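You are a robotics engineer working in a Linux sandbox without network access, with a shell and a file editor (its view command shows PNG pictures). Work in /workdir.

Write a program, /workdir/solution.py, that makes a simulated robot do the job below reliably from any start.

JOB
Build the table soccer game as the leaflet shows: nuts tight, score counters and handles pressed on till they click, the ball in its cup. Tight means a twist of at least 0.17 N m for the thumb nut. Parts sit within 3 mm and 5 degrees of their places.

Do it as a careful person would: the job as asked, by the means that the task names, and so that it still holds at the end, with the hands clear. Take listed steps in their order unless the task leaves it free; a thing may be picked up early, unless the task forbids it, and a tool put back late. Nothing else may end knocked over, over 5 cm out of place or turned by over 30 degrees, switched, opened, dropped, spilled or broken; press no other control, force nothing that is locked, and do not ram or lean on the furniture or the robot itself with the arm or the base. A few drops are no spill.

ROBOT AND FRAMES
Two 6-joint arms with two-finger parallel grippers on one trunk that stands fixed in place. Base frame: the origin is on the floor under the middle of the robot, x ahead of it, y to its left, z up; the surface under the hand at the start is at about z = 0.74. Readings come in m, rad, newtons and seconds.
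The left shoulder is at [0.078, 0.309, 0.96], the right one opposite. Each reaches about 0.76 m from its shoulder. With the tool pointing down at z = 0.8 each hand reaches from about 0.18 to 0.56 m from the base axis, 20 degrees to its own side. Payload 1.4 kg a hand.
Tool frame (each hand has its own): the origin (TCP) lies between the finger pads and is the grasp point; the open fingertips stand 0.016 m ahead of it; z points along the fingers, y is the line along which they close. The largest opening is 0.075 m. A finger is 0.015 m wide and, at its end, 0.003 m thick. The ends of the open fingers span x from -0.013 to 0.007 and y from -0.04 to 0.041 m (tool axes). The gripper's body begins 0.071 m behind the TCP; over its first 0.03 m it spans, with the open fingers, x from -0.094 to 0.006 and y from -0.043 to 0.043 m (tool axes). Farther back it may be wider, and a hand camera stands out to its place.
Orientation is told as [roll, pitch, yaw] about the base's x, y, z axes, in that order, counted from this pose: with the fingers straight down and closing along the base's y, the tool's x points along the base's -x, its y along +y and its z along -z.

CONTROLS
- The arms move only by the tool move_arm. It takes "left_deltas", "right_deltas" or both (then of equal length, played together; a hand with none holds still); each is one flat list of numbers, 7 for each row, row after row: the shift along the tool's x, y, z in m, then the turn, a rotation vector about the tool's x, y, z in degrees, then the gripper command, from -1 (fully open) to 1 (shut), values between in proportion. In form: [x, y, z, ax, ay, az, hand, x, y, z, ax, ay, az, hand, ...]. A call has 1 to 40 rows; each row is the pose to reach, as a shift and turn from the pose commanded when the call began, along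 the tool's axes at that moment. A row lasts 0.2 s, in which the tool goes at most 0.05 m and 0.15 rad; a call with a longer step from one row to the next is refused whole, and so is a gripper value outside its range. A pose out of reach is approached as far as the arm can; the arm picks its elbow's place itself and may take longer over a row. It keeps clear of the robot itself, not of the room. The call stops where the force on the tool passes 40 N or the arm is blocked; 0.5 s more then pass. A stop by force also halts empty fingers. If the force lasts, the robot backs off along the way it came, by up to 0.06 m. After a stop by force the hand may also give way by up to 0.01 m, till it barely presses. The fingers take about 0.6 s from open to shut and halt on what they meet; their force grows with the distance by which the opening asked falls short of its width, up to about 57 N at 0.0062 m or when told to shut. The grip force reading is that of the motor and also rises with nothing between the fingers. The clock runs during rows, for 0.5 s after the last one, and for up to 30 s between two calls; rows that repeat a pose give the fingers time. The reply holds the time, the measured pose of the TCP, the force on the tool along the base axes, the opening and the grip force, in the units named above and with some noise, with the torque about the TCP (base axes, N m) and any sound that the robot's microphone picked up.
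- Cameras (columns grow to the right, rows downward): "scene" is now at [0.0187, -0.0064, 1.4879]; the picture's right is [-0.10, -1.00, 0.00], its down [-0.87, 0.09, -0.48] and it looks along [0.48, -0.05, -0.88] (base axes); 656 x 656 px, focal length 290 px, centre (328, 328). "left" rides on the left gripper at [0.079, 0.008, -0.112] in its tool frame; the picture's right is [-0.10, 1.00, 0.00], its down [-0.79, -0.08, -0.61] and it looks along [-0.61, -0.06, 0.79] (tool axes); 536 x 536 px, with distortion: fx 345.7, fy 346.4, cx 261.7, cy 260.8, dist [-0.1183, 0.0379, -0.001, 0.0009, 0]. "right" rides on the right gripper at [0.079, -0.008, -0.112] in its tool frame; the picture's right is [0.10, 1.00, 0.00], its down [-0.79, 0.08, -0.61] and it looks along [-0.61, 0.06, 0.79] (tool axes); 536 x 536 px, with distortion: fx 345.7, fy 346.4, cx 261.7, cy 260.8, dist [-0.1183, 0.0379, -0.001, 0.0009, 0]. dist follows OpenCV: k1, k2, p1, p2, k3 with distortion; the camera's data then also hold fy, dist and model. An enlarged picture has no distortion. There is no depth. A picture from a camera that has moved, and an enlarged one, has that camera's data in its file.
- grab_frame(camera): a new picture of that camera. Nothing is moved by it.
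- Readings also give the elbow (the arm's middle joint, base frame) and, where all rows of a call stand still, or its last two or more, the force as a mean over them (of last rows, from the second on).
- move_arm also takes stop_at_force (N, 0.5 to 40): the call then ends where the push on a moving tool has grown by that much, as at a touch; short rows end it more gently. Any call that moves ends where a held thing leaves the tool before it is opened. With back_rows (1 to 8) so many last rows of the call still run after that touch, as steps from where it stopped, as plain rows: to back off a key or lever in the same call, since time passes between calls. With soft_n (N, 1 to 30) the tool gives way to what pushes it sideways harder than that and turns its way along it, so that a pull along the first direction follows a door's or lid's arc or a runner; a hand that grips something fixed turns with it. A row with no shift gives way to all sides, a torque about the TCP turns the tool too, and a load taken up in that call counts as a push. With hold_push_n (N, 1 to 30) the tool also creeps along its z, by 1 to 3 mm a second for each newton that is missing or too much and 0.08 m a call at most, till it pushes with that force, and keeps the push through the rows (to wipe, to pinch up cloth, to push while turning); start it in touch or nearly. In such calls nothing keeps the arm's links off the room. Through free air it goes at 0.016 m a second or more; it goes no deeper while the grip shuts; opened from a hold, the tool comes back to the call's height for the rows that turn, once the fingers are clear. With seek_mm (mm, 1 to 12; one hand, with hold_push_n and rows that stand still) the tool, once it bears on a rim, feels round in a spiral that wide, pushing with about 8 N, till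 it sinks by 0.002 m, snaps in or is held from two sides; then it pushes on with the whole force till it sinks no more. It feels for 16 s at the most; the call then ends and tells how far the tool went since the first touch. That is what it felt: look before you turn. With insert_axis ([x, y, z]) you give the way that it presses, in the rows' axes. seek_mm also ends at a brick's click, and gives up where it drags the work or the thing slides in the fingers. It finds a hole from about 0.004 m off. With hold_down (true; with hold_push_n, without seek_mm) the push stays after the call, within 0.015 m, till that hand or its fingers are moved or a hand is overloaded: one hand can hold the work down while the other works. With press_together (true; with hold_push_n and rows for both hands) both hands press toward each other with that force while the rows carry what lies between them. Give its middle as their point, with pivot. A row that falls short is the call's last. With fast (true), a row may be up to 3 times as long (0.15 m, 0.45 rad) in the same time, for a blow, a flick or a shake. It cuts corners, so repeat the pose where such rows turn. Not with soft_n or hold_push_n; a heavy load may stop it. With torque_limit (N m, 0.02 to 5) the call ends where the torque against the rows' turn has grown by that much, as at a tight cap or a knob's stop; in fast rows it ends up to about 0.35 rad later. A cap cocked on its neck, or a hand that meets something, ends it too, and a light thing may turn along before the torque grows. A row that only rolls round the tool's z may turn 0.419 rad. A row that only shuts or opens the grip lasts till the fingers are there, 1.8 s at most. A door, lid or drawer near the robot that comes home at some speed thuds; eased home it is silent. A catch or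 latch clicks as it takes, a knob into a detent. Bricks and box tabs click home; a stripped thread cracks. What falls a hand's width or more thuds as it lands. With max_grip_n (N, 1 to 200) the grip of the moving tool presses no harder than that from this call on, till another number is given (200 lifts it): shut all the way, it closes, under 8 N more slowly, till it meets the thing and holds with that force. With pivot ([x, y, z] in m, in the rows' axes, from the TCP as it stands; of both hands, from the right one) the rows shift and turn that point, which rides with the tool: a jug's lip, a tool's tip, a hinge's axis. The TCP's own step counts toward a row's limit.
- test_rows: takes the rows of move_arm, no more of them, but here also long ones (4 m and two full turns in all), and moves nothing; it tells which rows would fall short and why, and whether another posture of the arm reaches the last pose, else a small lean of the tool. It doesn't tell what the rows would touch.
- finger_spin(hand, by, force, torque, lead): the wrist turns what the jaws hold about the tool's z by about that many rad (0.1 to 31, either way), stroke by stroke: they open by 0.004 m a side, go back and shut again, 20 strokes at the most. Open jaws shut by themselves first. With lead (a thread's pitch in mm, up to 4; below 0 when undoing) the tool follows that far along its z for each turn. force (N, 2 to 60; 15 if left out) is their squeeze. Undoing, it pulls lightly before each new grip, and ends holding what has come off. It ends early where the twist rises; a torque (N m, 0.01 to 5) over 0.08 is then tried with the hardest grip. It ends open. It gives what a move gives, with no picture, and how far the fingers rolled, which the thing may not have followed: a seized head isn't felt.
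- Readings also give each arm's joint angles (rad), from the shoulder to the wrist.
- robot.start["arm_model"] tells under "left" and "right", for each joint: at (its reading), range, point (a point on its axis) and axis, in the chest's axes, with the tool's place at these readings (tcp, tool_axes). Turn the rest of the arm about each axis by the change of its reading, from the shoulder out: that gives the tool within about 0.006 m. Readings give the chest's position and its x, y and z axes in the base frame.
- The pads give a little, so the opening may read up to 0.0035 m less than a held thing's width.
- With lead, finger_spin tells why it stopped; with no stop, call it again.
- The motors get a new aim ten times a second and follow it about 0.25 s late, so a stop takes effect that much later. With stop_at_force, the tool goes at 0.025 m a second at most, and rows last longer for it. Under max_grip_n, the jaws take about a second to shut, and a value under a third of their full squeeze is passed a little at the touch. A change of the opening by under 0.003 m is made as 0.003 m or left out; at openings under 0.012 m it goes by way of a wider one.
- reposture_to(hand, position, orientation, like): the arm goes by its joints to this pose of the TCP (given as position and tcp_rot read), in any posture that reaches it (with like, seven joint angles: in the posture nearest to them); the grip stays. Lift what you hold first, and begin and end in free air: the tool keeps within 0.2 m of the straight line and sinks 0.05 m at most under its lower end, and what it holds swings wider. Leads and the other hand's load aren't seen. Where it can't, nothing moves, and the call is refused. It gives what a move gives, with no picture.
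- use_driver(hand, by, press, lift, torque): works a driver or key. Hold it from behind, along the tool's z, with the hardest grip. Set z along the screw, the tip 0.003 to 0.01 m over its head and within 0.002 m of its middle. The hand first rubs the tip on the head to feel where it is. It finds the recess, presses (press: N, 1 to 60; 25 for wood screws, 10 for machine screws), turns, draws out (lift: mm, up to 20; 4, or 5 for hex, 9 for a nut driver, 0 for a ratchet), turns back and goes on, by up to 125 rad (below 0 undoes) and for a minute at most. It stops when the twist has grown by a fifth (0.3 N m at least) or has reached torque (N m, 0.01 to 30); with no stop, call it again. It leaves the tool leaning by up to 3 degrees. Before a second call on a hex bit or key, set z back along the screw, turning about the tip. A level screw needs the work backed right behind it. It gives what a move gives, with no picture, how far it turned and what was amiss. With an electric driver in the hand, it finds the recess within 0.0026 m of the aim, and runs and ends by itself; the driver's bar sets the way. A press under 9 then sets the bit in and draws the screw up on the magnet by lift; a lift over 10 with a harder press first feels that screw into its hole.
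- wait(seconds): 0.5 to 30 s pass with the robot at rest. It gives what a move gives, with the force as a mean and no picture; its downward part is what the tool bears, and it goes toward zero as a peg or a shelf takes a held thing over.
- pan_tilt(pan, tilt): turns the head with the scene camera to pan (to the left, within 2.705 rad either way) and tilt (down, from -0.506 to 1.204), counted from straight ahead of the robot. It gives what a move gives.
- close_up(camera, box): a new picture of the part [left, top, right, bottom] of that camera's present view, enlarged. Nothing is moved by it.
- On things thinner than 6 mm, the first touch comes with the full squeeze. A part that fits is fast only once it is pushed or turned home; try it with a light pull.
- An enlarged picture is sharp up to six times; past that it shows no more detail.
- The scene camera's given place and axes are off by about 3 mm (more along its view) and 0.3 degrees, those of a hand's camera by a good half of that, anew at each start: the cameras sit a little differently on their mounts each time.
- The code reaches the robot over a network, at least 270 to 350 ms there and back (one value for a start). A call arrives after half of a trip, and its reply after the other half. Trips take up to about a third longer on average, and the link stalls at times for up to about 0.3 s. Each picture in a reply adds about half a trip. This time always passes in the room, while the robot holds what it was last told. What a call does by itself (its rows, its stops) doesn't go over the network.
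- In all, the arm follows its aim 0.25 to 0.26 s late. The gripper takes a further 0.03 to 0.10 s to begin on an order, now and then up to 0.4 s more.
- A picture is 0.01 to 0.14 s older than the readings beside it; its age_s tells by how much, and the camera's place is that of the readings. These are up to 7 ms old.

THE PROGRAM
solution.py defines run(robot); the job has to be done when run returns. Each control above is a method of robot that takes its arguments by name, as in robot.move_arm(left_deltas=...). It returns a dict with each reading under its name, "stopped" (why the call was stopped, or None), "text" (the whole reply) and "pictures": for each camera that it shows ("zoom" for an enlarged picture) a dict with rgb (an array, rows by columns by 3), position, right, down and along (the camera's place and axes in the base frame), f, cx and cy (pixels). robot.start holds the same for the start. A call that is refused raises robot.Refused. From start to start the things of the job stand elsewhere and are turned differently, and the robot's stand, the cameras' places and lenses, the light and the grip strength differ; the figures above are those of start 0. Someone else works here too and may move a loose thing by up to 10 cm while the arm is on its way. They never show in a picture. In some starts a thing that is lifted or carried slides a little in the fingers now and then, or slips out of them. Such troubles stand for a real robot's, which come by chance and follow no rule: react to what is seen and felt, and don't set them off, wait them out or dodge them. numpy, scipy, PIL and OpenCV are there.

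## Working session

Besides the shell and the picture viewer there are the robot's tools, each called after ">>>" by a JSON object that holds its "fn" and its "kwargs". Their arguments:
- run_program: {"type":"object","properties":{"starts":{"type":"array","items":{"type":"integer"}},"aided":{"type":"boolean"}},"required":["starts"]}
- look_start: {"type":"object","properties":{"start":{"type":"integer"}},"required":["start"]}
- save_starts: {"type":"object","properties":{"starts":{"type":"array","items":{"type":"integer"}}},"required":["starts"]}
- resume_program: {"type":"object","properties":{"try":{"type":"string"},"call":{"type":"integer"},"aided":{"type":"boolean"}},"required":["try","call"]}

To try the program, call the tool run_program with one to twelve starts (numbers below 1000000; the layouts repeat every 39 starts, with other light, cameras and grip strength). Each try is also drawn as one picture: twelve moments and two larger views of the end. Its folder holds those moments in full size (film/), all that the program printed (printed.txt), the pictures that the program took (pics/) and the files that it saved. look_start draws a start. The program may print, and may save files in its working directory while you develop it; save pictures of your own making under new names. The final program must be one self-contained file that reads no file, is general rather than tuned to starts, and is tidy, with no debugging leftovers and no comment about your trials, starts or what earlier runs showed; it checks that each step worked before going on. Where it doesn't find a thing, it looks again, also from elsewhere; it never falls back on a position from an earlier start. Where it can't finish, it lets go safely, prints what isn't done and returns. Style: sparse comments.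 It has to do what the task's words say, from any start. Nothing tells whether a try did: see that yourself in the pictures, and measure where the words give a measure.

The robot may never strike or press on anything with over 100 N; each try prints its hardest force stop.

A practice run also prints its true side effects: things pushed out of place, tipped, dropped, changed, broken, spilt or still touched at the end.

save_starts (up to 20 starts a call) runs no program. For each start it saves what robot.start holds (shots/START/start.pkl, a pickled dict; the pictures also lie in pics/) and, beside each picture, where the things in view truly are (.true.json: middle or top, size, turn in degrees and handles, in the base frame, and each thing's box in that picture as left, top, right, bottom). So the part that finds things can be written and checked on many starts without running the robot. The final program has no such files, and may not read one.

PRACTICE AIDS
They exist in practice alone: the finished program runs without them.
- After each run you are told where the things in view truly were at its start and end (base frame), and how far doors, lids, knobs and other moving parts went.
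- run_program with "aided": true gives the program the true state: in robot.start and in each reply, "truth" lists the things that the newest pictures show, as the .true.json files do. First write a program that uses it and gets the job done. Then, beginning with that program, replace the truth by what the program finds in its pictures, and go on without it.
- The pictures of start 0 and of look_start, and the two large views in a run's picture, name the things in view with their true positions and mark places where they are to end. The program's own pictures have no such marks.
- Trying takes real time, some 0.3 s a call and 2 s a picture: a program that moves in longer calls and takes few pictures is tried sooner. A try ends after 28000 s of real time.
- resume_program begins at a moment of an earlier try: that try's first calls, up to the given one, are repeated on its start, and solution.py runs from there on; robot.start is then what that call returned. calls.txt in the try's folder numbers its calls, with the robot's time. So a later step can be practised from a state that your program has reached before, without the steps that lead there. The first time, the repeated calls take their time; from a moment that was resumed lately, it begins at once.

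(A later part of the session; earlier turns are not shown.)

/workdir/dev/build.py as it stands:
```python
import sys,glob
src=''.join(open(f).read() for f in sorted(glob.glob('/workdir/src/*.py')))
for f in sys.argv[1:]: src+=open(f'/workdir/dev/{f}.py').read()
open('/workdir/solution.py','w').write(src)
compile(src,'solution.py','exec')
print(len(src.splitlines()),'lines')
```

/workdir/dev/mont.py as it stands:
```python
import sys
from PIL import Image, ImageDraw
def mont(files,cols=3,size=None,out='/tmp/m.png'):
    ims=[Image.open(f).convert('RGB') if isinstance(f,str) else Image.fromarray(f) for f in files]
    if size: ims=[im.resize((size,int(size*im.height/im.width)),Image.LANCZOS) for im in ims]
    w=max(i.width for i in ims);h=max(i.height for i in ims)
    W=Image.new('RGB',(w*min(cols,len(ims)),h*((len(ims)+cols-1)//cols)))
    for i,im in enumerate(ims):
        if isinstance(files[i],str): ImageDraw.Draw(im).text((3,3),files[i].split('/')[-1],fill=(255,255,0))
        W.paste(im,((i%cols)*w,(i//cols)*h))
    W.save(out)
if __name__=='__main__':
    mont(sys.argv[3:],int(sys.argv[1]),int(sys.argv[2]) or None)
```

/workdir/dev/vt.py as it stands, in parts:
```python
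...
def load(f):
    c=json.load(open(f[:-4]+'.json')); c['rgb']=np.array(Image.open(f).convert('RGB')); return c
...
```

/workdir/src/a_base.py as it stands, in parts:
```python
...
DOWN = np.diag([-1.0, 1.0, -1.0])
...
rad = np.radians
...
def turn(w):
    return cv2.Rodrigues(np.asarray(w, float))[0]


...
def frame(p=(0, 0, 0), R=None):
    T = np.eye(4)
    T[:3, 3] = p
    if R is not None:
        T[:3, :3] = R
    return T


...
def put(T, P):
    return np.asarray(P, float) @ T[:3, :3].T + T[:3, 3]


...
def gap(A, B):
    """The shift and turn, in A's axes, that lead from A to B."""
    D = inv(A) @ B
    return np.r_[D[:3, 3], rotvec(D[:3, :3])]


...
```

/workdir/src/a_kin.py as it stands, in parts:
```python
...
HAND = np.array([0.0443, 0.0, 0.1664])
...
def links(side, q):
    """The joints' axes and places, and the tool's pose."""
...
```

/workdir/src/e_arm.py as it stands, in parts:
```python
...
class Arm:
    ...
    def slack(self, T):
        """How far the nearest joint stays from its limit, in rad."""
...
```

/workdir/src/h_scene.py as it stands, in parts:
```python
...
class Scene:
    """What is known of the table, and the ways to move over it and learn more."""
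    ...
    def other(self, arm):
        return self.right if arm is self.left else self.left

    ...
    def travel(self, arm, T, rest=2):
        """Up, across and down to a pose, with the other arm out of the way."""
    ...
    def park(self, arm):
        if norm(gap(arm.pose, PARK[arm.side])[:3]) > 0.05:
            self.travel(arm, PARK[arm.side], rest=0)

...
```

View /tmp/m.png

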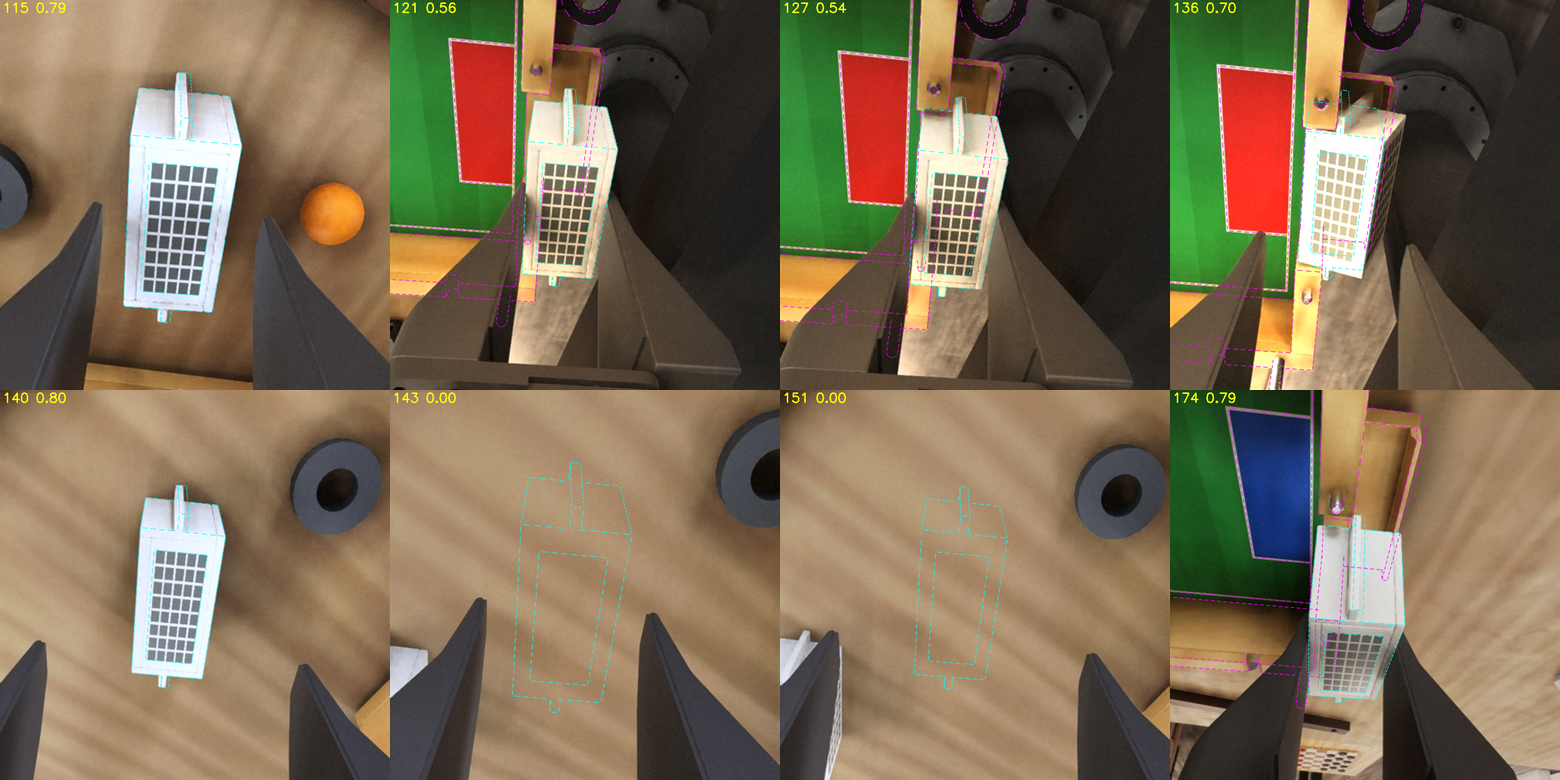

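```bash
cd /workdir && cat > dev/x8.py <<'EOF'
import re
def run(robot):
    S = Scene(robot); rng = np.random.default_rng(0); rec = []
    for arm, s in ((S.right, -1), (S.left, 1)):
        S.park(S.other(arm)); S.travel(arm, frame((.36, s * .2, .9), DOWN))
        T0 = links(arm.side, arm.aim)[2]
        for k in range(330 if s < 0 else 130):
            y, z = s * rng.uniform(-.08, .45), rng.choice([.755, .775, .8, .83, .87])
            az = np.arctan2(y - s * .3, .18)
            R = turn(Z * (az + rng.uniform(-1.9, 1.9))) @ turn(Y * rad(rng.choice([0, 0, rng.uniform(-35, 45)]))) @ DOWN
            Ts = [frame((x, y, z), R) for x in np.arange(.34, .1, -.008)]
            if arm.slack(Ts[0]) < .05: continue
            st = np.array([gap(T0, T) for T in Ts])
            try: r = robot.test_rows(**{arm.side + '_deltas': np.c_[st[:, :3], np.degrees(st[:, 3:]), -np.ones(len(st))].ravel().tolist()})
            except robot.Refused as e: print(e); continue
            rec.append((arm.side, Ts, r['text']))
    pickle.dump(rec, open('rec.pkl', 'wb'))
EOF
python3 dev/build.py rec x8
```

```text
1846 lines
```

>>> {"fn": "run_program", "kwargs": {"starts": [8]}}

```text
start 8: the program ran to its end; ended at 139 s after 447 calls; force stops 0; side effects: none; picture: runs/022_start8/film.png
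truly, at the start (base frame, m): soccer game case middle [0.468, -0.149, 0.781], turned -88.0 degrees; red defense rod middle [0.456, 0.432, 0.776], turned -137.0 degrees; blue attack rod middle [0.484, 0.347, 0.776], turned -137.0 degrees; red attack rod middle [0.442, 0.475, 0.776], turned -137.0 degrees; blue defense rod middle [0.47, 0.39, 0.776], turned -137.0 degrees; goal middle [0.253, -0.159, 0.76], turned 83.0 degrees; side rail middle [0.435, 0.175, 0.746], turned -106.0 degrees; goal middle [0.528, -0.34, 0.76], turned 35.0 degrees; side rail middle [0.45, -0.435, 0.746], turned 83.0 degrees; small ball middle [0.34, -0.353, 0.751], turned -102.0 degrees; rod handle middle [0.285, 0.057, 0.75], turned -159.0 degrees; thumb nut middle [0.559, 0.001, 0.746], turned -71.0 degrees; rod handle middle [0.34, 0.075, 0.75], turned 0.0 degrees; thumb nut middle [0.344, -0.001, 0.746], turned -173.0 degrees; rod handle middle [0.404, 0.043, 0.75], turned -163.0 degrees; thumb nut middle [0.243, 0.141, 0.746], turned 106.0 degrees
truly, at the end (base frame, m): soccer game case middle [0.468, -0.149, 0.781], turned -88.0 degrees; red defense rod middle [0.456, 0.432, 0.776], turned -137.0 degrees; blue attack rod middle [0.484, 0.347, 0.776], turned -137.0 degrees; red attack rod middle [0.442, 0.475, 0.776], turned -137.0 degrees; blue defense rod middle [0.47, 0.39, 0.776], turned -137.0 degrees; goal middle [0.253, -0.159, 0.76], turned 83.0 degrees; side rail middle [0.435, 0.175, 0.746], turned -106.0 degrees; goal middle [0.528, -0.34, 0.76], turned 35.0 degrees; side rail middle [0.45, -0.435, 0.746], turned 83.0 degrees; small ball middle [0.34, -0.353, 0.751], turned -102.0 degrees; rod handle middle [0.285, 0.057, 0.75], turned -159.0 degrees; thumb nut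 middle [0.559, 0.001, 0.746], turned -71.0 degrees; rod handle middle [0.34, 0.075, 0.75], turned 0.0 degrees; rod handle middle [0.404, 0.043, 0.75], turned -163.0 degrees; thumb nut middle [0.243, 0.141, 0.746], turned 106.0 degrees; rod handle middle [0.457, 0.062, 0.75], turned -4.0 degrees
```

```bash
cd /workdir && python3 -c "
import pickle
r=pickle.load(open('runs/022_start8/rec.pkl','rb')); print(len(r))
for x in r[:5]: print(x[1][0][:3,3], x[2][:700],'\n')"
```

```text
439
[ 0.34       -0.25758969  0.8       ] right hand would fall short: row 16, 17, 18, 19, 20, 21, 22, 23, 24, 25, 26, 27, 28, 29, 30 (row 16: the arm would meet the robot's body; short by 0.007 m and 0.0 rad; no clear posture reaches the last pose from here) 

[ 0.34       -0.35103323  0.83      ] right hand would fall short: row 22, 23, 24, 25, 26, 27, 28, 29, 30 (row 22: the arm would meet the robot's body; short by 0.01 m and 0.0 rad; no clear posture reaches the last pose from here) 

[ 0.34       -0.20812125  0.8       ] right hand would fall short: row 16, 17, 18, 19, 20, 21, 22, 23, 24, 25, 26, 27, 28, 29, 30 (row 16: the arm would meet the robot's body; short by 0.005 m and 0.0 rad; no clear posture reaches the last pose from here) 

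[ 0.34       -0.37442427  0.8       ] right hand would fall short: row 20, 21, 22, 23, 24, 25, 26, 27, 28, 29, 30 (row 20: the arm would meet the robot's body; short by 0.012 m and 0.0 rad; no clear posture reaches the last pose from here) 

[ 0.34       -0.37748483  0.755     ] right hand would fall short: row 16, 17, 18, 19, 20, 21, 22, 23, 24, 25, 26, 27, 28, 29, 30 (row 16: the arm would meet the robot's body; short by 0.004 m and 0.0 rad; no clear posture reaches the last pose from here) 
```

```bash
cd /workdir/dev && cat > t.py <<'EOF'
from env import *
import re, matplotlib
matplotlib.use('Agg'); import matplotlib.pyplot as plt
rec=pickle.load(open('/workdir/runs/022_start8/rec.pkl','rb')); D=[]; why={}
for side,Ts,txt in rec:
    m=re.search(r'\(row (\d+): ([^;]*);',txt)
    why[m[2] if m else None]=why.get(m[2] if m else None,0)+1
    if not m: D.append((side,Ts[-1],Ts[-1],False)); continue
    k=int(m[1])-1
    if k>0: D.append((side,Ts[k-1],Ts[k],'body' in m[2]))
print(why)
pickle.dump(D,open('/tmp/D.pkl','wb'))
fig,ax=plt.subplots(2,3,figsize=(16,10))
for a,(nm,p) in zip(ax.T,(('tcp',(0,0,0)),('body',(-.0443,0,-.09)),('wrist',-HAND))):
    P=np.array([put(T,p) for s,_,T,b in D if b]); Q=np.array([put(T,p) for s,T,_,b in D if not b])
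    a[0].scatter(P[:,1],P[:,0],c=P[:,2],s=12); a[0].scatter(Q[:,1],Q[:,0],c='r',s=3); a[0].set_title(nm); a[0].grid(); a[1].scatter(P[:,2],P[:,0],c=np.abs(P[:,1]),s=12); a[1].grid()
plt.tight_layout(); plt.savefig('/tmp/m.png',dpi=85)
EOF
OMP_NUM_THREADS=1 python3 t.py
```

```text
Traceback (most recent call last):
  File "/workdir/dev/t.py", line 2, in <module>
    import re, matplotlib
ModuleNotFoundError: No module named 'matplotlib'
```

```bash
cd /workdir && wc -l src/* dev/*.py && ls runs
```

```text
    70 src/a_base.py
    48 src/a_kin.py
    87 src/b_solid.py
    76 src/c_parts.py
    65 src/c_tints.py
   124 src/c_types.py
   201 src/d_fit.py
   231 src/e_arm.py
    80 src/f_calib.py
    77 src/g_find.py
   257 src/h_scene.py
   105 src/i_plan.py
   219 src/j_hands.py
   146 src/k_job.py
     2 dev/_cfg.py
    32 dev/ba.py
    57 dev/ba2.py
     6 dev/build.py
    14 dev/cal1.py
    24 dev/cal2.py
    47 dev/casefit.py
    53 dev/casefit2.py
    46 dev/ck.py
    18 dev/det.py
    18 dev/e1.py
    40 dev/e2.py
    32 dev/e3.py
    48 dev/e4.py
    64 dev/env.py
    14 dev/fric.py
     9 dev/fv.py
     4 dev/go.py
    37 dev/kin0.py
    39 dev/kinfit.py
    30 dev/kinfit0.py
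    13 dev/lay.py
    13 dev/mont.py
    20 dev/mosaic.py
    13 dev/p_goal.py
    24 dev/p_rod.py
    17 dev/p_small.py
    28 dev/pfit.py
     7 dev/pm.py
    43 dev/rec.py
    17 dev/recal.py
     6 dev/rp.py
    13 dev/sights.py
    17 dev/t.py
    10 dev/tq.py
     7 dev/vm.py
    19 dev/vt.py
    42 dev/x0.py
    31 dev/x1.py
    18 dev/x2.py
     5 dev/x3.py
    18 dev/x4.py
    21 dev/x5.py
    19 dev/x6.py
    12 dev/x7.py
    17 dev/x8.py
  2870 total
002_start1
003_start0
004_start0
005_start0
006_start1
006_start2
006_start3
006_start4
007_start0
009_start5
009_start9
010_start9
011_start9
012_start5
013_start0
013_start10
013_start13
013_start15
013_start16
013_start26
013_start3
013_start6
014_start5
015_start5
016_start0
016_start1
016_start5
016_start8
017_start1
017_start8
018_start1
018_start8
019_start8
020_start8
021_start8
022_start8
```

```bash
cd /workdir && cat src/a_base.py src/a_kin.py src/b_solid.py
```

```text
"""Builds the table soccer game with two arms, guided by the hand cameras."""
import functools
import itertools

import cv2
import numpy as np
from scipy.spatial.transform import Rotation

MM = 1e-3
TABLE = 0.74
X, Y, Z = np.eye(3)
DOWN = np.diag([-1.0, 1.0, -1.0])
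norm = np.linalg.norm
rad = np.radians


# ---------------------------------------------------------------- frames

def turn(w):
    return cv2.Rodrigues(np.asarray(w, float))[0]


def rotvec(R):
    return Rotation.from_matrix(R).as_rotvec()


def frame(p=(0, 0, 0), R=None):
    T = np.eye(4)
    T[:3, 3] = p
    if R is not None:
        T[:3, :3] = R
    return T


def flat(x, y, yaw, z=TABLE):
    return frame((x, y, z), turn(Z * yaw))


def inv(T):
    return frame(-T[:3, :3].T @ T[:3, 3], T[:3, :3].T)


def put(T, P):
    return np.asarray(P, float) @ T[:3, :3].T + T[:3, 3]


def shifted(T, d):
    return frame(T[:3, 3] + d, T[:3, :3])


def nudge(T, v):
    return T @ frame(v[:3], turn(v[3:]))


def gap(A, B):
    """The shift and turn, in A's axes, that lead from A to B."""
    D = inv(A) @ B
    return np.r_[D[:3, 3], rotvec(D[:3, :3])]


def yaw_of(T):
    return np.arctan2(T[1, 0], T[0, 0])


def wrap(a):
    return (a + np.pi) % (2 * np.pi) - np.pi


def unit(v):
    return v / np.maximum(norm(v, axis=-1, keepdims=True), 1e-12)


# ---------------------------------------------------------------- arm geometry

BASE = {"left": np.array([0.06, 0.3, 0.96]), "right": np.array([0.06, -0.3, 0.96])}
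SHOULDER, UPPER, FORE, BEND, WRIST = 0.02, 0.264, 0.2522, 0.24, 0.0738
HAND = np.array([0.0443, 0.0, 0.1664])
LOW = np.array([-2.5, -1.53, BEND, -1.535, -1.535, -2.059])
HIGH = np.array([2.5, 2.05, 3.05, 1.535, 1.535, 2.059])


def joints(side, T):
    """Joint angles for tool poses; the elbow's falls below its limit where they are out of reach."""
    R = T[..., :3, :3]
    d = T[..., :3, 3] - R @ HAND - BASE[side]
    a = np.arctan2(d[..., 1], d[..., 0])
    ca, sa = np.cos(a)[..., None], np.sin(a)[..., None]
    R = R @ DOWN
    m0, m1, m2 = ca * R[..., 0, :] + sa * R[..., 1, :], ca * R[..., 1, :] - sa * R[..., 0, :], R[..., 2, :]
    pitch = np.arctan2(m0[..., 2], m2[..., 2])
    r = np.hypot(d[..., 0], d[..., 1]) - SHOULDER + WRIST * np.sin(pitch)
    z = d[..., 2] + WRIST * np.cos(pitch)
    k = (r * r + z * z - UPPER ** 2 - FORE ** 2) / (2 * UPPER * FORE)
    e = np.arccos(np.clip(k, -1, 1))
    lift = np.arctan2(r, z) - np.arctan2(FORE * np.sin(e), UPPER + FORE * np.cos(e))
    return np.stack([a, lift, e + BEND - np.maximum(k - 1, 0), np.pi + pitch - lift - e - BEND,
                     -np.arcsin(np.clip(m1[..., 2], -1, 1)), np.arctan2(m1[..., 0], m1[..., 1])], -1)


def links(side, q):
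    """The joints' axes and places, and the tool's pose."""
    A = turn(Z * q[0])
    out, across = A[:, 0], A[:, 1]
    shoulder = BASE[side] + SHOULDER * out
    elbow = shoulder + UPPER * (np.sin(q[1]) * out + np.cos(q[1]) * Z)
    fore = q[1] + q[2] - BEND
    wrist = elbow + FORE * (np.sin(fore) * out + np.cos(fore) * Z)
    P = A @ turn(Y * (q[1] + q[2] + q[3] - np.pi))
    centre = wrist - WRIST * P[:, 2]
    R = P @ turn(X * q[4]) @ turn(Z * q[5]) @ DOWN
    axes = np.array([Z, across, across, across, P[:, 0], -R[:, 2]])
    return axes, np.array([BASE[side], shoulder, elbow, wrist, centre, centre]), frame(centre + R @ HAND, R)


def weight_torques(axes, at, T):
    masses = [(1, 1.2, (at[1] + at[2]) / 2), (2, 1.0, (at[2] + at[3]) / 2), (3, 0.8, (at[3] + at[4]) / 2),
              (5, 0.8, put(T, (-0.04, 0, -0.11)))]
    return sum(np.sum(np.cross(p - at, -9.8 * m * Z) * axes, 1) * (np.arange(6) <= i) for i, m, p in masses)


# ---------------------------------------------------------------- solid models (dimensions in mm)

def box(x0, x1, y0, y1, z0, z1):
    return np.array([[(x0, y0, z), (x1, y0, z), (x1, y1, z), (x0, y1, z)] for z in (z0, z1)], float)


def lathe(profile, at=(0, 0, 0), axis=2, sides=16):
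    """A convex body of revolution from (height, radius) pairs."""
    a = (np.arange(sides) + 0.5) * 2 * np.pi / sides
    rings = np.array([np.c_[r * np.cos(a), r * np.sin(a), np.full(sides, h)] for h, r in profile])
    return np.roll(rings, axis - 2, axis=2) + at


def circle(r, at=(0, 0, 0), axis=2, sides=24):
    ring = lathe([(0, r)], at, axis, sides)[0]
    return list(zip(ring, np.roll(ring, -1, 0)))


def outline(*corners):
    return list(zip(corners[:-1], corners[1:]))


class Body:
    """Convex solids, with sample points on their edges and on marks drawn on them."""

    def __init__(self, solids, marks=(), stripes=(), step=4.0):
        self.solids = [np.asarray(s, float) * MM for s in solids]
        planes, self.first, edges = [], [], []
        for s in self.solids:
            mid, nxt = s.mean((0, 1)), np.roll(s, -1, 1)
            side = unit(np.cross(nxt[1:] - s[:-1], s[1:] - nxt[:-1]))
            side *= np.sign(np.sum(side * (s[:-1] + nxt[1:] - 2 * mid), -1))[..., None]
            caps = [unit(np.cross(r[1] - r[0], r[2] - r[0])) for r in (s[0], s[-1])]
            caps = [n * np.sign(n @ (r[0] - mid)) for n, r in zip(caps, (s[0], s[-1]))]
            normals = np.r_[side.reshape(-1, 3), caps]
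            self.first.append(sum(map(len, planes)))
            planes.append(np.c_[normals, -(s.reshape(-1, 3) @ normals.T).max(0)])
            bands = [np.tile(caps[0], (s.shape[1], 1)), *side, np.tile(caps[1], (s.shape[1], 1))]
            for i, ring in enumerate(s):
                edges += zip(ring, nxt[i], bands[i], bands[i + 1], itertools.repeat(0))
                if i:
                    edges += zip(s[i - 1], ring, bands[i], np.roll(bands[i], 1, 0), itertools.repeat(0))
        self.planes = np.concatenate(planes)
        for kind, lines in ((1, marks), (2, stripes)):
            edges += [(np.array(a) * MM, np.array(b) * MM, Z, Z, kind) for a, b in lines]
        rows = []
        for a, b, n1, n2, kind in edges:
            n = int(norm(b - a) / (step * MM) + 0.613) or 1
            rows += [np.r_[a + (b - a) * (i + 0.5) / n, unit(b - a), n1, n2, kind, norm(b - a) / n]
                     for i in range(n)]
        rows = np.array(rows)
        p, n1, n2 = rows[:, :3], rows[:, 6:9], rows[:, 9:12]
        covered = self.inside(p + (n1 - n2) * 2e-4) != self.inside(p + (n2 - n1) * 2e-4)
        buried = self.inside(p + (n1 + n2) * 2e-4)
        square = np.abs(np.sum(n1 * n2, 1)) < 0.1
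        rows = rows[(rows[:, 12] > 0) | ~(buried | (covered & square))]
        self.p, self.dir, self.n1, self.n2 = (rows[:, i:i + 3] for i in (0, 3, 6, 9))
        self.kind, self.length = rows[:, 12].astype(int), rows[:, 13]
        self.sharp = np.sum(self.n1 * self.n2, 1) < 0.3
        self.corners = np.concatenate([s.reshape(-1, 3) for s in self.solids])
        self.low, self.high = self.corners.min(0), self.corners.max(0)

    def distance(self, P):
        """A lower bound of each point's distance from the body; negative inside."""
        s = P @ self.planes[:, :3].T + self.planes[:, 3]
        return np.maximum.reduceat(s, self.first, 1).min(1)

    def inside(self, P):
        return self.distance(P) < 0

    def hides(self, P, eye, grow):
        sp = (P @ self.planes[:, :3].T + (self.planes[:, 3] - grow)).astype(np.float32)
        se = (self.planes[:, :3] @ eye + self.planes[:, 3] - grow).astype(np.float32)
        t = sp / (sp - se + 1e-12)
        enter = np.where(sp > 0, np.where(se > 0, 2, t), 0)
        leave = np.where((se > 0) & (sp <= 0), t, 1)
        return (np.maximum.reduceat(enter, self.first, 1) < np.minimum.reduceat(leave, self.first, 1)).any(1)

    def seen(self, eye):
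        """The samples that form a visible edge from this eye point, and which of them are outlines."""
        v = eye - self.p
        f1, f2 = np.sum(v * self.n1, 1) > 0, np.sum(v * self.n2, 1) > 0
        i = np.flatnonzero((f1 != f2) | (self.sharp & f1) | (self.kind > 0))
        i = i[~self.hides(self.p[i], eye, -0.15 * MM)]
        return i, (f1 != f2)[i]
```

```bash
cd /workdir && cat src/c_parts.py src/c_types.py; head -c 1500 src/c_tints.py
```

```text
@functools.lru_cache(None)
def hand_at(width, camera=True):
    """Fingers, gripper body and camera in the tool's frame, at this opening."""
    solids = [box(-96, 6, -45, 45, -100, -62), box(-78, -10, -34, 34, -240, -100)]
    solids += [box(-10, 98, -24, 24, -134, -98)] * camera
    for s in (1, -1):
        def ring(z, x0, x1, thick):
            inner, outer = s * width / 2, s * (width / 2 + thick)
            return [(x0, inner, z), (x1, inner, z), (x1, outer, z), (x0, outer, z)]
        solids += [[ring(16, -12, 2, 3), ring(-25, -52, 4, 16)],
                   [ring(-25, -52, 4, 16), ring(-48, -96, 5, 26), ring(-71, -96, 6, 26)]]
    return Body(solids, step=10)


def sphere(r, at, sides=16):
    return lathe([(r * np.sin(a), r * np.cos(a)) for a in np.linspace(-1.35, 1.35, sides // 2)], at, sides=sides)


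def slotted_wall(span, slots, bottom, top):
    cuts = [-span] + [x + e * 3.8 for x in slots for e in (-1, 1)] + [span]
    return [box(-span, span, 83, 95, 0, bottom)] + [box(a, b, 83, 95, bottom, top) for a, b in zip(cuts[::2], cuts[1::2])]


def mirrored(solids, *axes):
    for axis in axes:
        solids = solids + [np.asarray(s) * (1 - 2 * np.eye(3)[axis]) for s in solids]
    return solids


FEET = 4
SLOTS = (-100, -34, 34, 100)
CUP = (-163.8, -68)
MEN = {2: (-28, 28), 3: (-46, 0, 46)}


def case_body():
    z = 10.2
    solids = [box(-150, 150, -83, 83, 0, 10), lathe([(28, 12.8), (35.7, 12.8)], (*CUP, 0))]
    solids += mirrored(slotted_wall(150, SLOTS, 47, 54), 1)
    solids += mirrored([box(150, 172.5, -40, 40, 0, 10), box(172.5, 175.5, -40, 40, 0, 17.5)], 0)
    solids += mirrored([box(138, 150, 31, 83, 0, 54), lathe([(54, 3), (76.5, 3), (78, 2)], (132, 89, 0), sides=12),
                        lathe([(54, 2.3), (62, 1.5)], (144, 42, 0), sides=12)], 0, 1)
    marks = circle(7.9, (*CUP, 35.7))
    stripes = outline((132, 76.7, z), (-132, 76.7, z), (-132, -76.7, z), (132, -76.7, z), (132, 76.7, z))
    stripes += [((0, -76.7, z), (0, 76.7, z))] + circle(24.4, (0, 0, z), sides=48)
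    for s in (1, -1):
        stripes += outline((s * 132, 39.5, z), (s * 99.9, 39.5, z), (s * 99.9, -39.5, z), (s * 132, -39.5, z))
        marks += [((s * 138, -83, z), (s * 138, 83, z)), ((-138, s * 83, z), (138, s * 83, z))]
    feet = box(-100, 100, -60, 60, 0, FEET)
    return Body([s + Z * FEET for s in solids] + [feet], marks + Z * FEET, stripes + Z * FEET)


def goal_body():
    solids = [box(12, 15, -27.2, 27.2, 0, 40), box(-15, 12, -27.2, 27.2, 37, 40), box(-15, -12, -27.2, 27.2, 30, 37)]
    solids += mirrored([box(-15, 15, 27.2, 30, 0, 40), box(-2, 1.2, 30, 36, 0, 40)], 1)
    net = outline(*[(x, y, 40.2) for x, y in ((-9.6, 22.8), (9.6, 22.8), (9.6, -22.8), (-9.6, -22.8), (-9.6, 22.8))])
    return Body([s - [0, 0, 20] for s in solids], np.array(net) - [0, 0, 20], step=3)


def rod_solids(men):
    """The coloured solids and the others; the bare end points along y."""
    painted = [lathe([(-122, 4), (-113, 4)], axis=1, sides=12)]
    plain = [lathe([(-113, 3), (149.5, 3)], axis=1, sides=12)] + mirrored([lathe([(63, 6), (69, 6)], axis=1, sides=12)], 1)
    for y in MEN[men]:
        painted += [box(-4.9, 4.9, y - 7.3, y + 7.3, -11.7, 6.9), sphere(5, (0, y, 13), 10),
                    box(-3.7, 3.7, y - 5.6, y + 5.6, -35.6, -30)]
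        plain += [box(-3.8, 3.8, y - 5.5, y + 5.5, -30, -11.7)]
    return painted, plain


def counter_solids():
    painted = [box(-6.9, 6.9, -49.9, 49.9, 0, 9.8)] + mirrored([box(-4.7, 4.7, 31.3, 35.4, 9.8, 24)], 1)
    beads = [lathe([(-3, 4.6), (-1.5, 5.9), (1.5, 5.9), (3, 4.6)], (0, 7.5 * i, 17.5), 1, 10) for i in range(-2, 3)]
    return painted + beads[::2], beads[1::2]


# ---------------------------------------------------------------- kinds of things

CELL, CORNER, GRID = 0.0025, np.array([0.1, -0.7]), (300, 570)
CELLS = np.stack(np.meshgrid(*map(np.arange, GRID), indexing="ij"), -1) * CELL + CORNER
GROUND = np.dstack([CELLS, np.full(GRID, TABLE)])
HALF = {axis: turn(np.pi * v) for axis, v in zip("xyz", (X, Y, Z))}


TILTS = (-45, -35, -25, -15, -7, 0, 7, 15, 22, 28, 33)


def grasps(point, across, width, bite=4.0, cost=0.0, down=-Z, tilts=TILTS):
    """Tool poses in a body's frame that pinch it at a point, leaning away from the camera by each tilt."""
    found = []
    for y, tilt in itertools.product((across, -across), rad(tilts)):
        R = np.transpose([np.cross(y, down), y, down]) @ turn(Y * tilt)
        tip = np.array([-5 - 7 * np.clip(tilt / 0.5, -1, 1), 0, 16])
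        sink = bite - (7 - abs(tip[0] + 5)) * abs(np.sin(tilt))
        found.append((frame((np.array(point) + down * sink - R @ tip) * MM, R), width * MM, cost))
    return found


def all_round(width, bite):
    return [g for a in range(0, 180, 15) for g in grasps((0, 0, 0), turn(Z * rad(a))[:, 0], width, bite)]


class Kind:
    """A body, its coloured patches, the ways it can lie and be gripped, and the turns that leave it the same."""

    def __init__(self, name, body, patches, rests=((0, 0, 0),), twins=(), yaws=24, grips=(), squeeze=30, poises=((0, 0, 0),)):
        self.name, self.body, self.yaws, self.squeeze = name, body, yaws, squeeze
        self.patches = [(tint, body.solids if solids is None else [s * MM for s in solids]) for tint, solids in patches]
        self.tint = self.patches[0][0] if patches[0][1] is None else None
        mixes = [np.random.default_rng(0).dirichlet(np.full(s.size // 3, 6 / s.size), 200 // len(self.patches[0][1]))
                 @ s.reshape(-1, 3) for s in self.patches[0][1]]
        self.dots = np.concatenate(mixes)
        self.twins = [np.eye(4)] + [frame(R=R) for R in twins]
        self.rests, self.poises = ([frame(Z * -(body.corners @ turn(rad(w))[2]).min(), turn(rad(w))) for w in turns]
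                                   for turns in (rests, poises))
        self.radius = norm(body.corners, axis=1).max()
        grips = [g for g in grips if hand_at(round(g[1] / MM) + 1).distance(put(inv(g[0]), body.p)).min() > 0]
        self.grasps, self.widths, self.costs = (np.array([g[i] for g in grips]) for i in range(3))

    def settled(self, T):
        """The nearest pose in which it lies on the table."""
        rest = max((rest @ S for rest in self.rests for S in self.twins), key=lambda rest: rest[2, :3] @ T[2, :3])
        R = T[:3, :3] @ rest[:3, :3].T
        return flat(*T[:2, 3], np.arctan2(R[1, 0] - R[0, 1], R[0, 0] + R[1, 1])) @ rest

    def headings(self, rest):
        up = self.rests[rest][2, :3]
        repeats = sum(np.allclose(S[:3, :3] @ up, up) for S in self.twins)
        return np.arange(max(self.yaws // repeats, 1)) * 2 * np.pi / self.yaws

    @functools.lru_cache(600)
    def stencils(self, rest, yaw):
        """For each colour: its height, and weights that favour it on the body and not beside it."""
        T, half, result = flat(0, 0, yaw, 0) @ self.rests[rest], int(self.radius / CELL) + 5, []
        for tint, solids in self.patches:
            mask, solids = np.zeros((2 * half + 1,) * 2, np.uint8), [put(T, s.reshape(-1, 3)) for s in solids]
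            for s in solids:
                cv2.fillConvexPoly(mask, cv2.convexHull(np.int32((s[:, 1::-1] / CELL + half) * 8)), 1, shift=3)
            band = cv2.dilate(mask, np.ones((7, 7))) - cv2.dilate(mask, np.ones((3, 3)))
            level = 0.75 * np.median([s[:, 2].max() for s in solids]) + 0.25 * min(s[:, 2].min() for s in solids)
            result.append((tint, round(level / 0.005) * 0.005, np.float32(mask / mask.sum() - 0.8 * band / band.sum()) / len(self.patches)))
        return result


def rod_kind(team, men):
    painted, plain = rod_solids(men)
    grips = [g for y in MEN[men] for g in grasps((0, y, 0), X, 10, 4, abs(y - 10) / 100)] + grasps((0, 120, 0), X, 6, 4, 1.2)
    return Kind(f"{team.__name__} {'attack' if men == 3 else 'defense'} rod", Body(painted + plain),
                [(team, painted)], [(0, 86, 0), (0, -86, 0)], yaws=60, grips=grips)


def counter_kind(team):
    painted, plain = counter_solids()
    grips = grasps((0, 0, 6), X, 13.8, 3.5)
    grips += [g for y in (-33, 0, 33) for g in grasps((0, y, 11.8), Z, 23.7, 4, abs(y) / 100, X)]
    for T, width, cost in grasps((0, 0, 0), Y, 70.8, 0, 1.5, X, (-45, -38, -30, 30, 38, 45)):
        tips = put(T, np.array([(-12, 0, 16), (2, 0, 16)]) * MM)
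        if T[2, 2] < 0:
            grips.append((shifted(T, [4 * MM - tips[:, 0].max(), 0, 12.5 * MM - tips[:, 2].min()]), width, cost))
    body = Body(painted + plain, [e for y in (42, -42) for z in (-0.1, 9.9) for e in circle(3.1, (0, y, z))], step=3)
    return Kind(f"{team.__name__} score counter", body, [(team, painted)], [(0, 90, 0), (0, 0, 0)], [HALF["z"]], 48, grips, 50,
                [(0, lean, 0) for lean in (0, 90, 12, 20, 27)])


def rack_kinds():
    walls = mirrored(slotted_wall(90, RACKED, 42, 49), 1) + mirrored([box(31, 40, -83, 83, 0, 7)], 0)
    rods = [[[s + [x, 0, 45] for s in group] for group in rod_solids(men)] for x, men in zip(RACKED, (3, 2, 2, 3))]
    full = Body(walls + [s for rod in rods for group in rod for s in group], step=5)
    patches = [(blue, rods[0][0] + rods[1][0]), (red, rods[2][0] + rods[3][0])]
    return Kind("rack", Body(walls), patches), Kind("rack", full, patches, yaws=60)


RACKED = (-67.5, -22.5, 22.5, 67.5)
SPUN = [turn(Z * rad(a)) for a in range(15, 360, 15)]
RACK, FULL_RACK = rack_kinds()
CASE = Kind("case", case_body(), [(green, [box(-138, 138, -83, 83, 13, 14)]), (red, [box(-132, -100, -39, 39, 13, 14)]),
                                  (blue, [box(100, 132, -39, 39, 13, 14)])], yaws=60, squeeze=57,
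            grips=[g for x in (-67, 0, 67) for y in (-89, 89) for g in grasps((x, y, 34), Y, 12, 8, abs(x) / 200)])
GOAL = Kind("goal", goal_body(), [(white, None)], [(0, 0, 0), (0, 90, 0), (0, -90, 0), (180, 0, 0)],
            grips=grasps((0, 0, 12), X, 30, 6), squeeze=20)
RODS = [rod_kind(blue, 3), rod_kind(blue, 2), rod_kind(red, 2), rod_kind(red, 3)]
RAIL = Kind("side rail", Body([box(-150, 150, -9, 9, -6, 6)],
                              [e for x in (132, -132) for z in (6.05, -6.05) for e in circle(3.7, (x, 0, z))]),
            [(brown, None)], [(0, 0, 0), (90, 0, 0)], HALF.values(), 90, squeeze=57,
            grips=[g for x in (-105, -70, -35, 0, 35, 70, 105) for g in grasps((x, 0, 0), Y, 18, 4, (x / 100) ** 2)])
NUT = Kind("thumb nut", Body([lathe([(-6, 11.6), (-5, 12.3), (4.5, 12.3), (6, 11)], sides=24)],
                             circle(3.35, (0, 0, 6.05)) + circle(3.35, (0, 0, -6.05)), step=2),
           [(dark, None)], twins=SPUN, yaws=1, grips=all_round(24.6, 3.5))
RING = Kind("ring", Body([lathe([(-5, 16.5), (5, 16.5)], sides=24)], circle(8, (0, 0, 5.05)), step=2), [(dark, None)], yaws=1)
HANDLE = Kind("handle", Body([lathe([(-31, 8.6), (-27.7, 10.84), (27.7, 10.84), (31, 8.6)], axis=1, sides=8)],
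                             circle(3.1, (0, -31.05, 0), 1), step=2),
              [(dark, None)], squeeze=57, grips=grasps((0, 0, 0), X, 20, 7) + grasps((0, 0, 0), Y, 62, 7, 0.6))
COUNTERS = [counter_kind(red), counter_kind(blue)]
BALL = Kind("ball", Body([sphere(11.1, (0, 0, 0), 24)], step=2), [(orange, None)], twins=SPUN, yaws=1,
            grips=all_round(22, 5), squeeze=15)
LOOSE = {GOAL: 2, RAIL: 2, HANDLE: 4, NUT: 4, RING: 1, BALL: 1, COUNTERS[0]: 1, COUNTERS[1]: 1}


# ---------------------------------------------------------------- colours, each from 0 to 1

WOOD = np.float32([170, 141, 109])


def above(x, level, soft):
    return np.clip((x - level) / soft + 0.5, 0, 1)


def below(x, level, soft):
    return above(level, x, soft)


def ratios(c):
    r, g, b = np.moveaxis(np.float32(c) + 6, -1, 0)
    return np.log(r / g), np.log(g / b), np.maximum(np.maximum(r, g), b) - 6


def green(c):
    rg, gb, light = ratios(c)
    return below(rg, -0.2, 0.1) * above(gb, 0.1, 0.1) * above(light, 35, 10)


def red(c):
    rg, gb, light = ratios(c)
    return above(rg, 0.65, 0.2) * above(rg - 2 * gb, 0.2, 0.2) * above(light, 55, 20)


def blue(c):
    rg, gb, light = ratios(c)
    return below(rg + gb, -0.4, 0.2) * below(gb, -0.2, 0.1) * above(light, 45, 20)


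def dark(c):
    rg, gb, light = ratios(c)
    grey = below(np.abs(rg + gb), 0.3, 0.15) * below(np.abs(rg), 0.2, 0.1)
    return np.maximum(grey * below(light, 120, 30), below(light, 40, 16) * below(np.abs(rg), 0.3, 0.1))


def white(c):
    rg, gb, light = ratios(c)
    return above(light, 115, 40) * below(np.abs(rg + gb), 0.26, 0.12) * below(np.abs(rg), 0.17, 0.08)


def brown(c):
    rg, gb, light = ratios(c)
    return above(rg - gb, 0.03, 0.07) * above(rg, 0.18, 0.08) * below(rg, 0.7, 0.2) * below(light, 148, 24)


def orange(c):
    rg, gb, light = ratios(c)
    return above(gb, 0.65, 0.25) * above(rg, 0.2, 0.1) * above(light, 120, 40)


def wood(c):
    rg, gb, light = ratios(c)
    h
```

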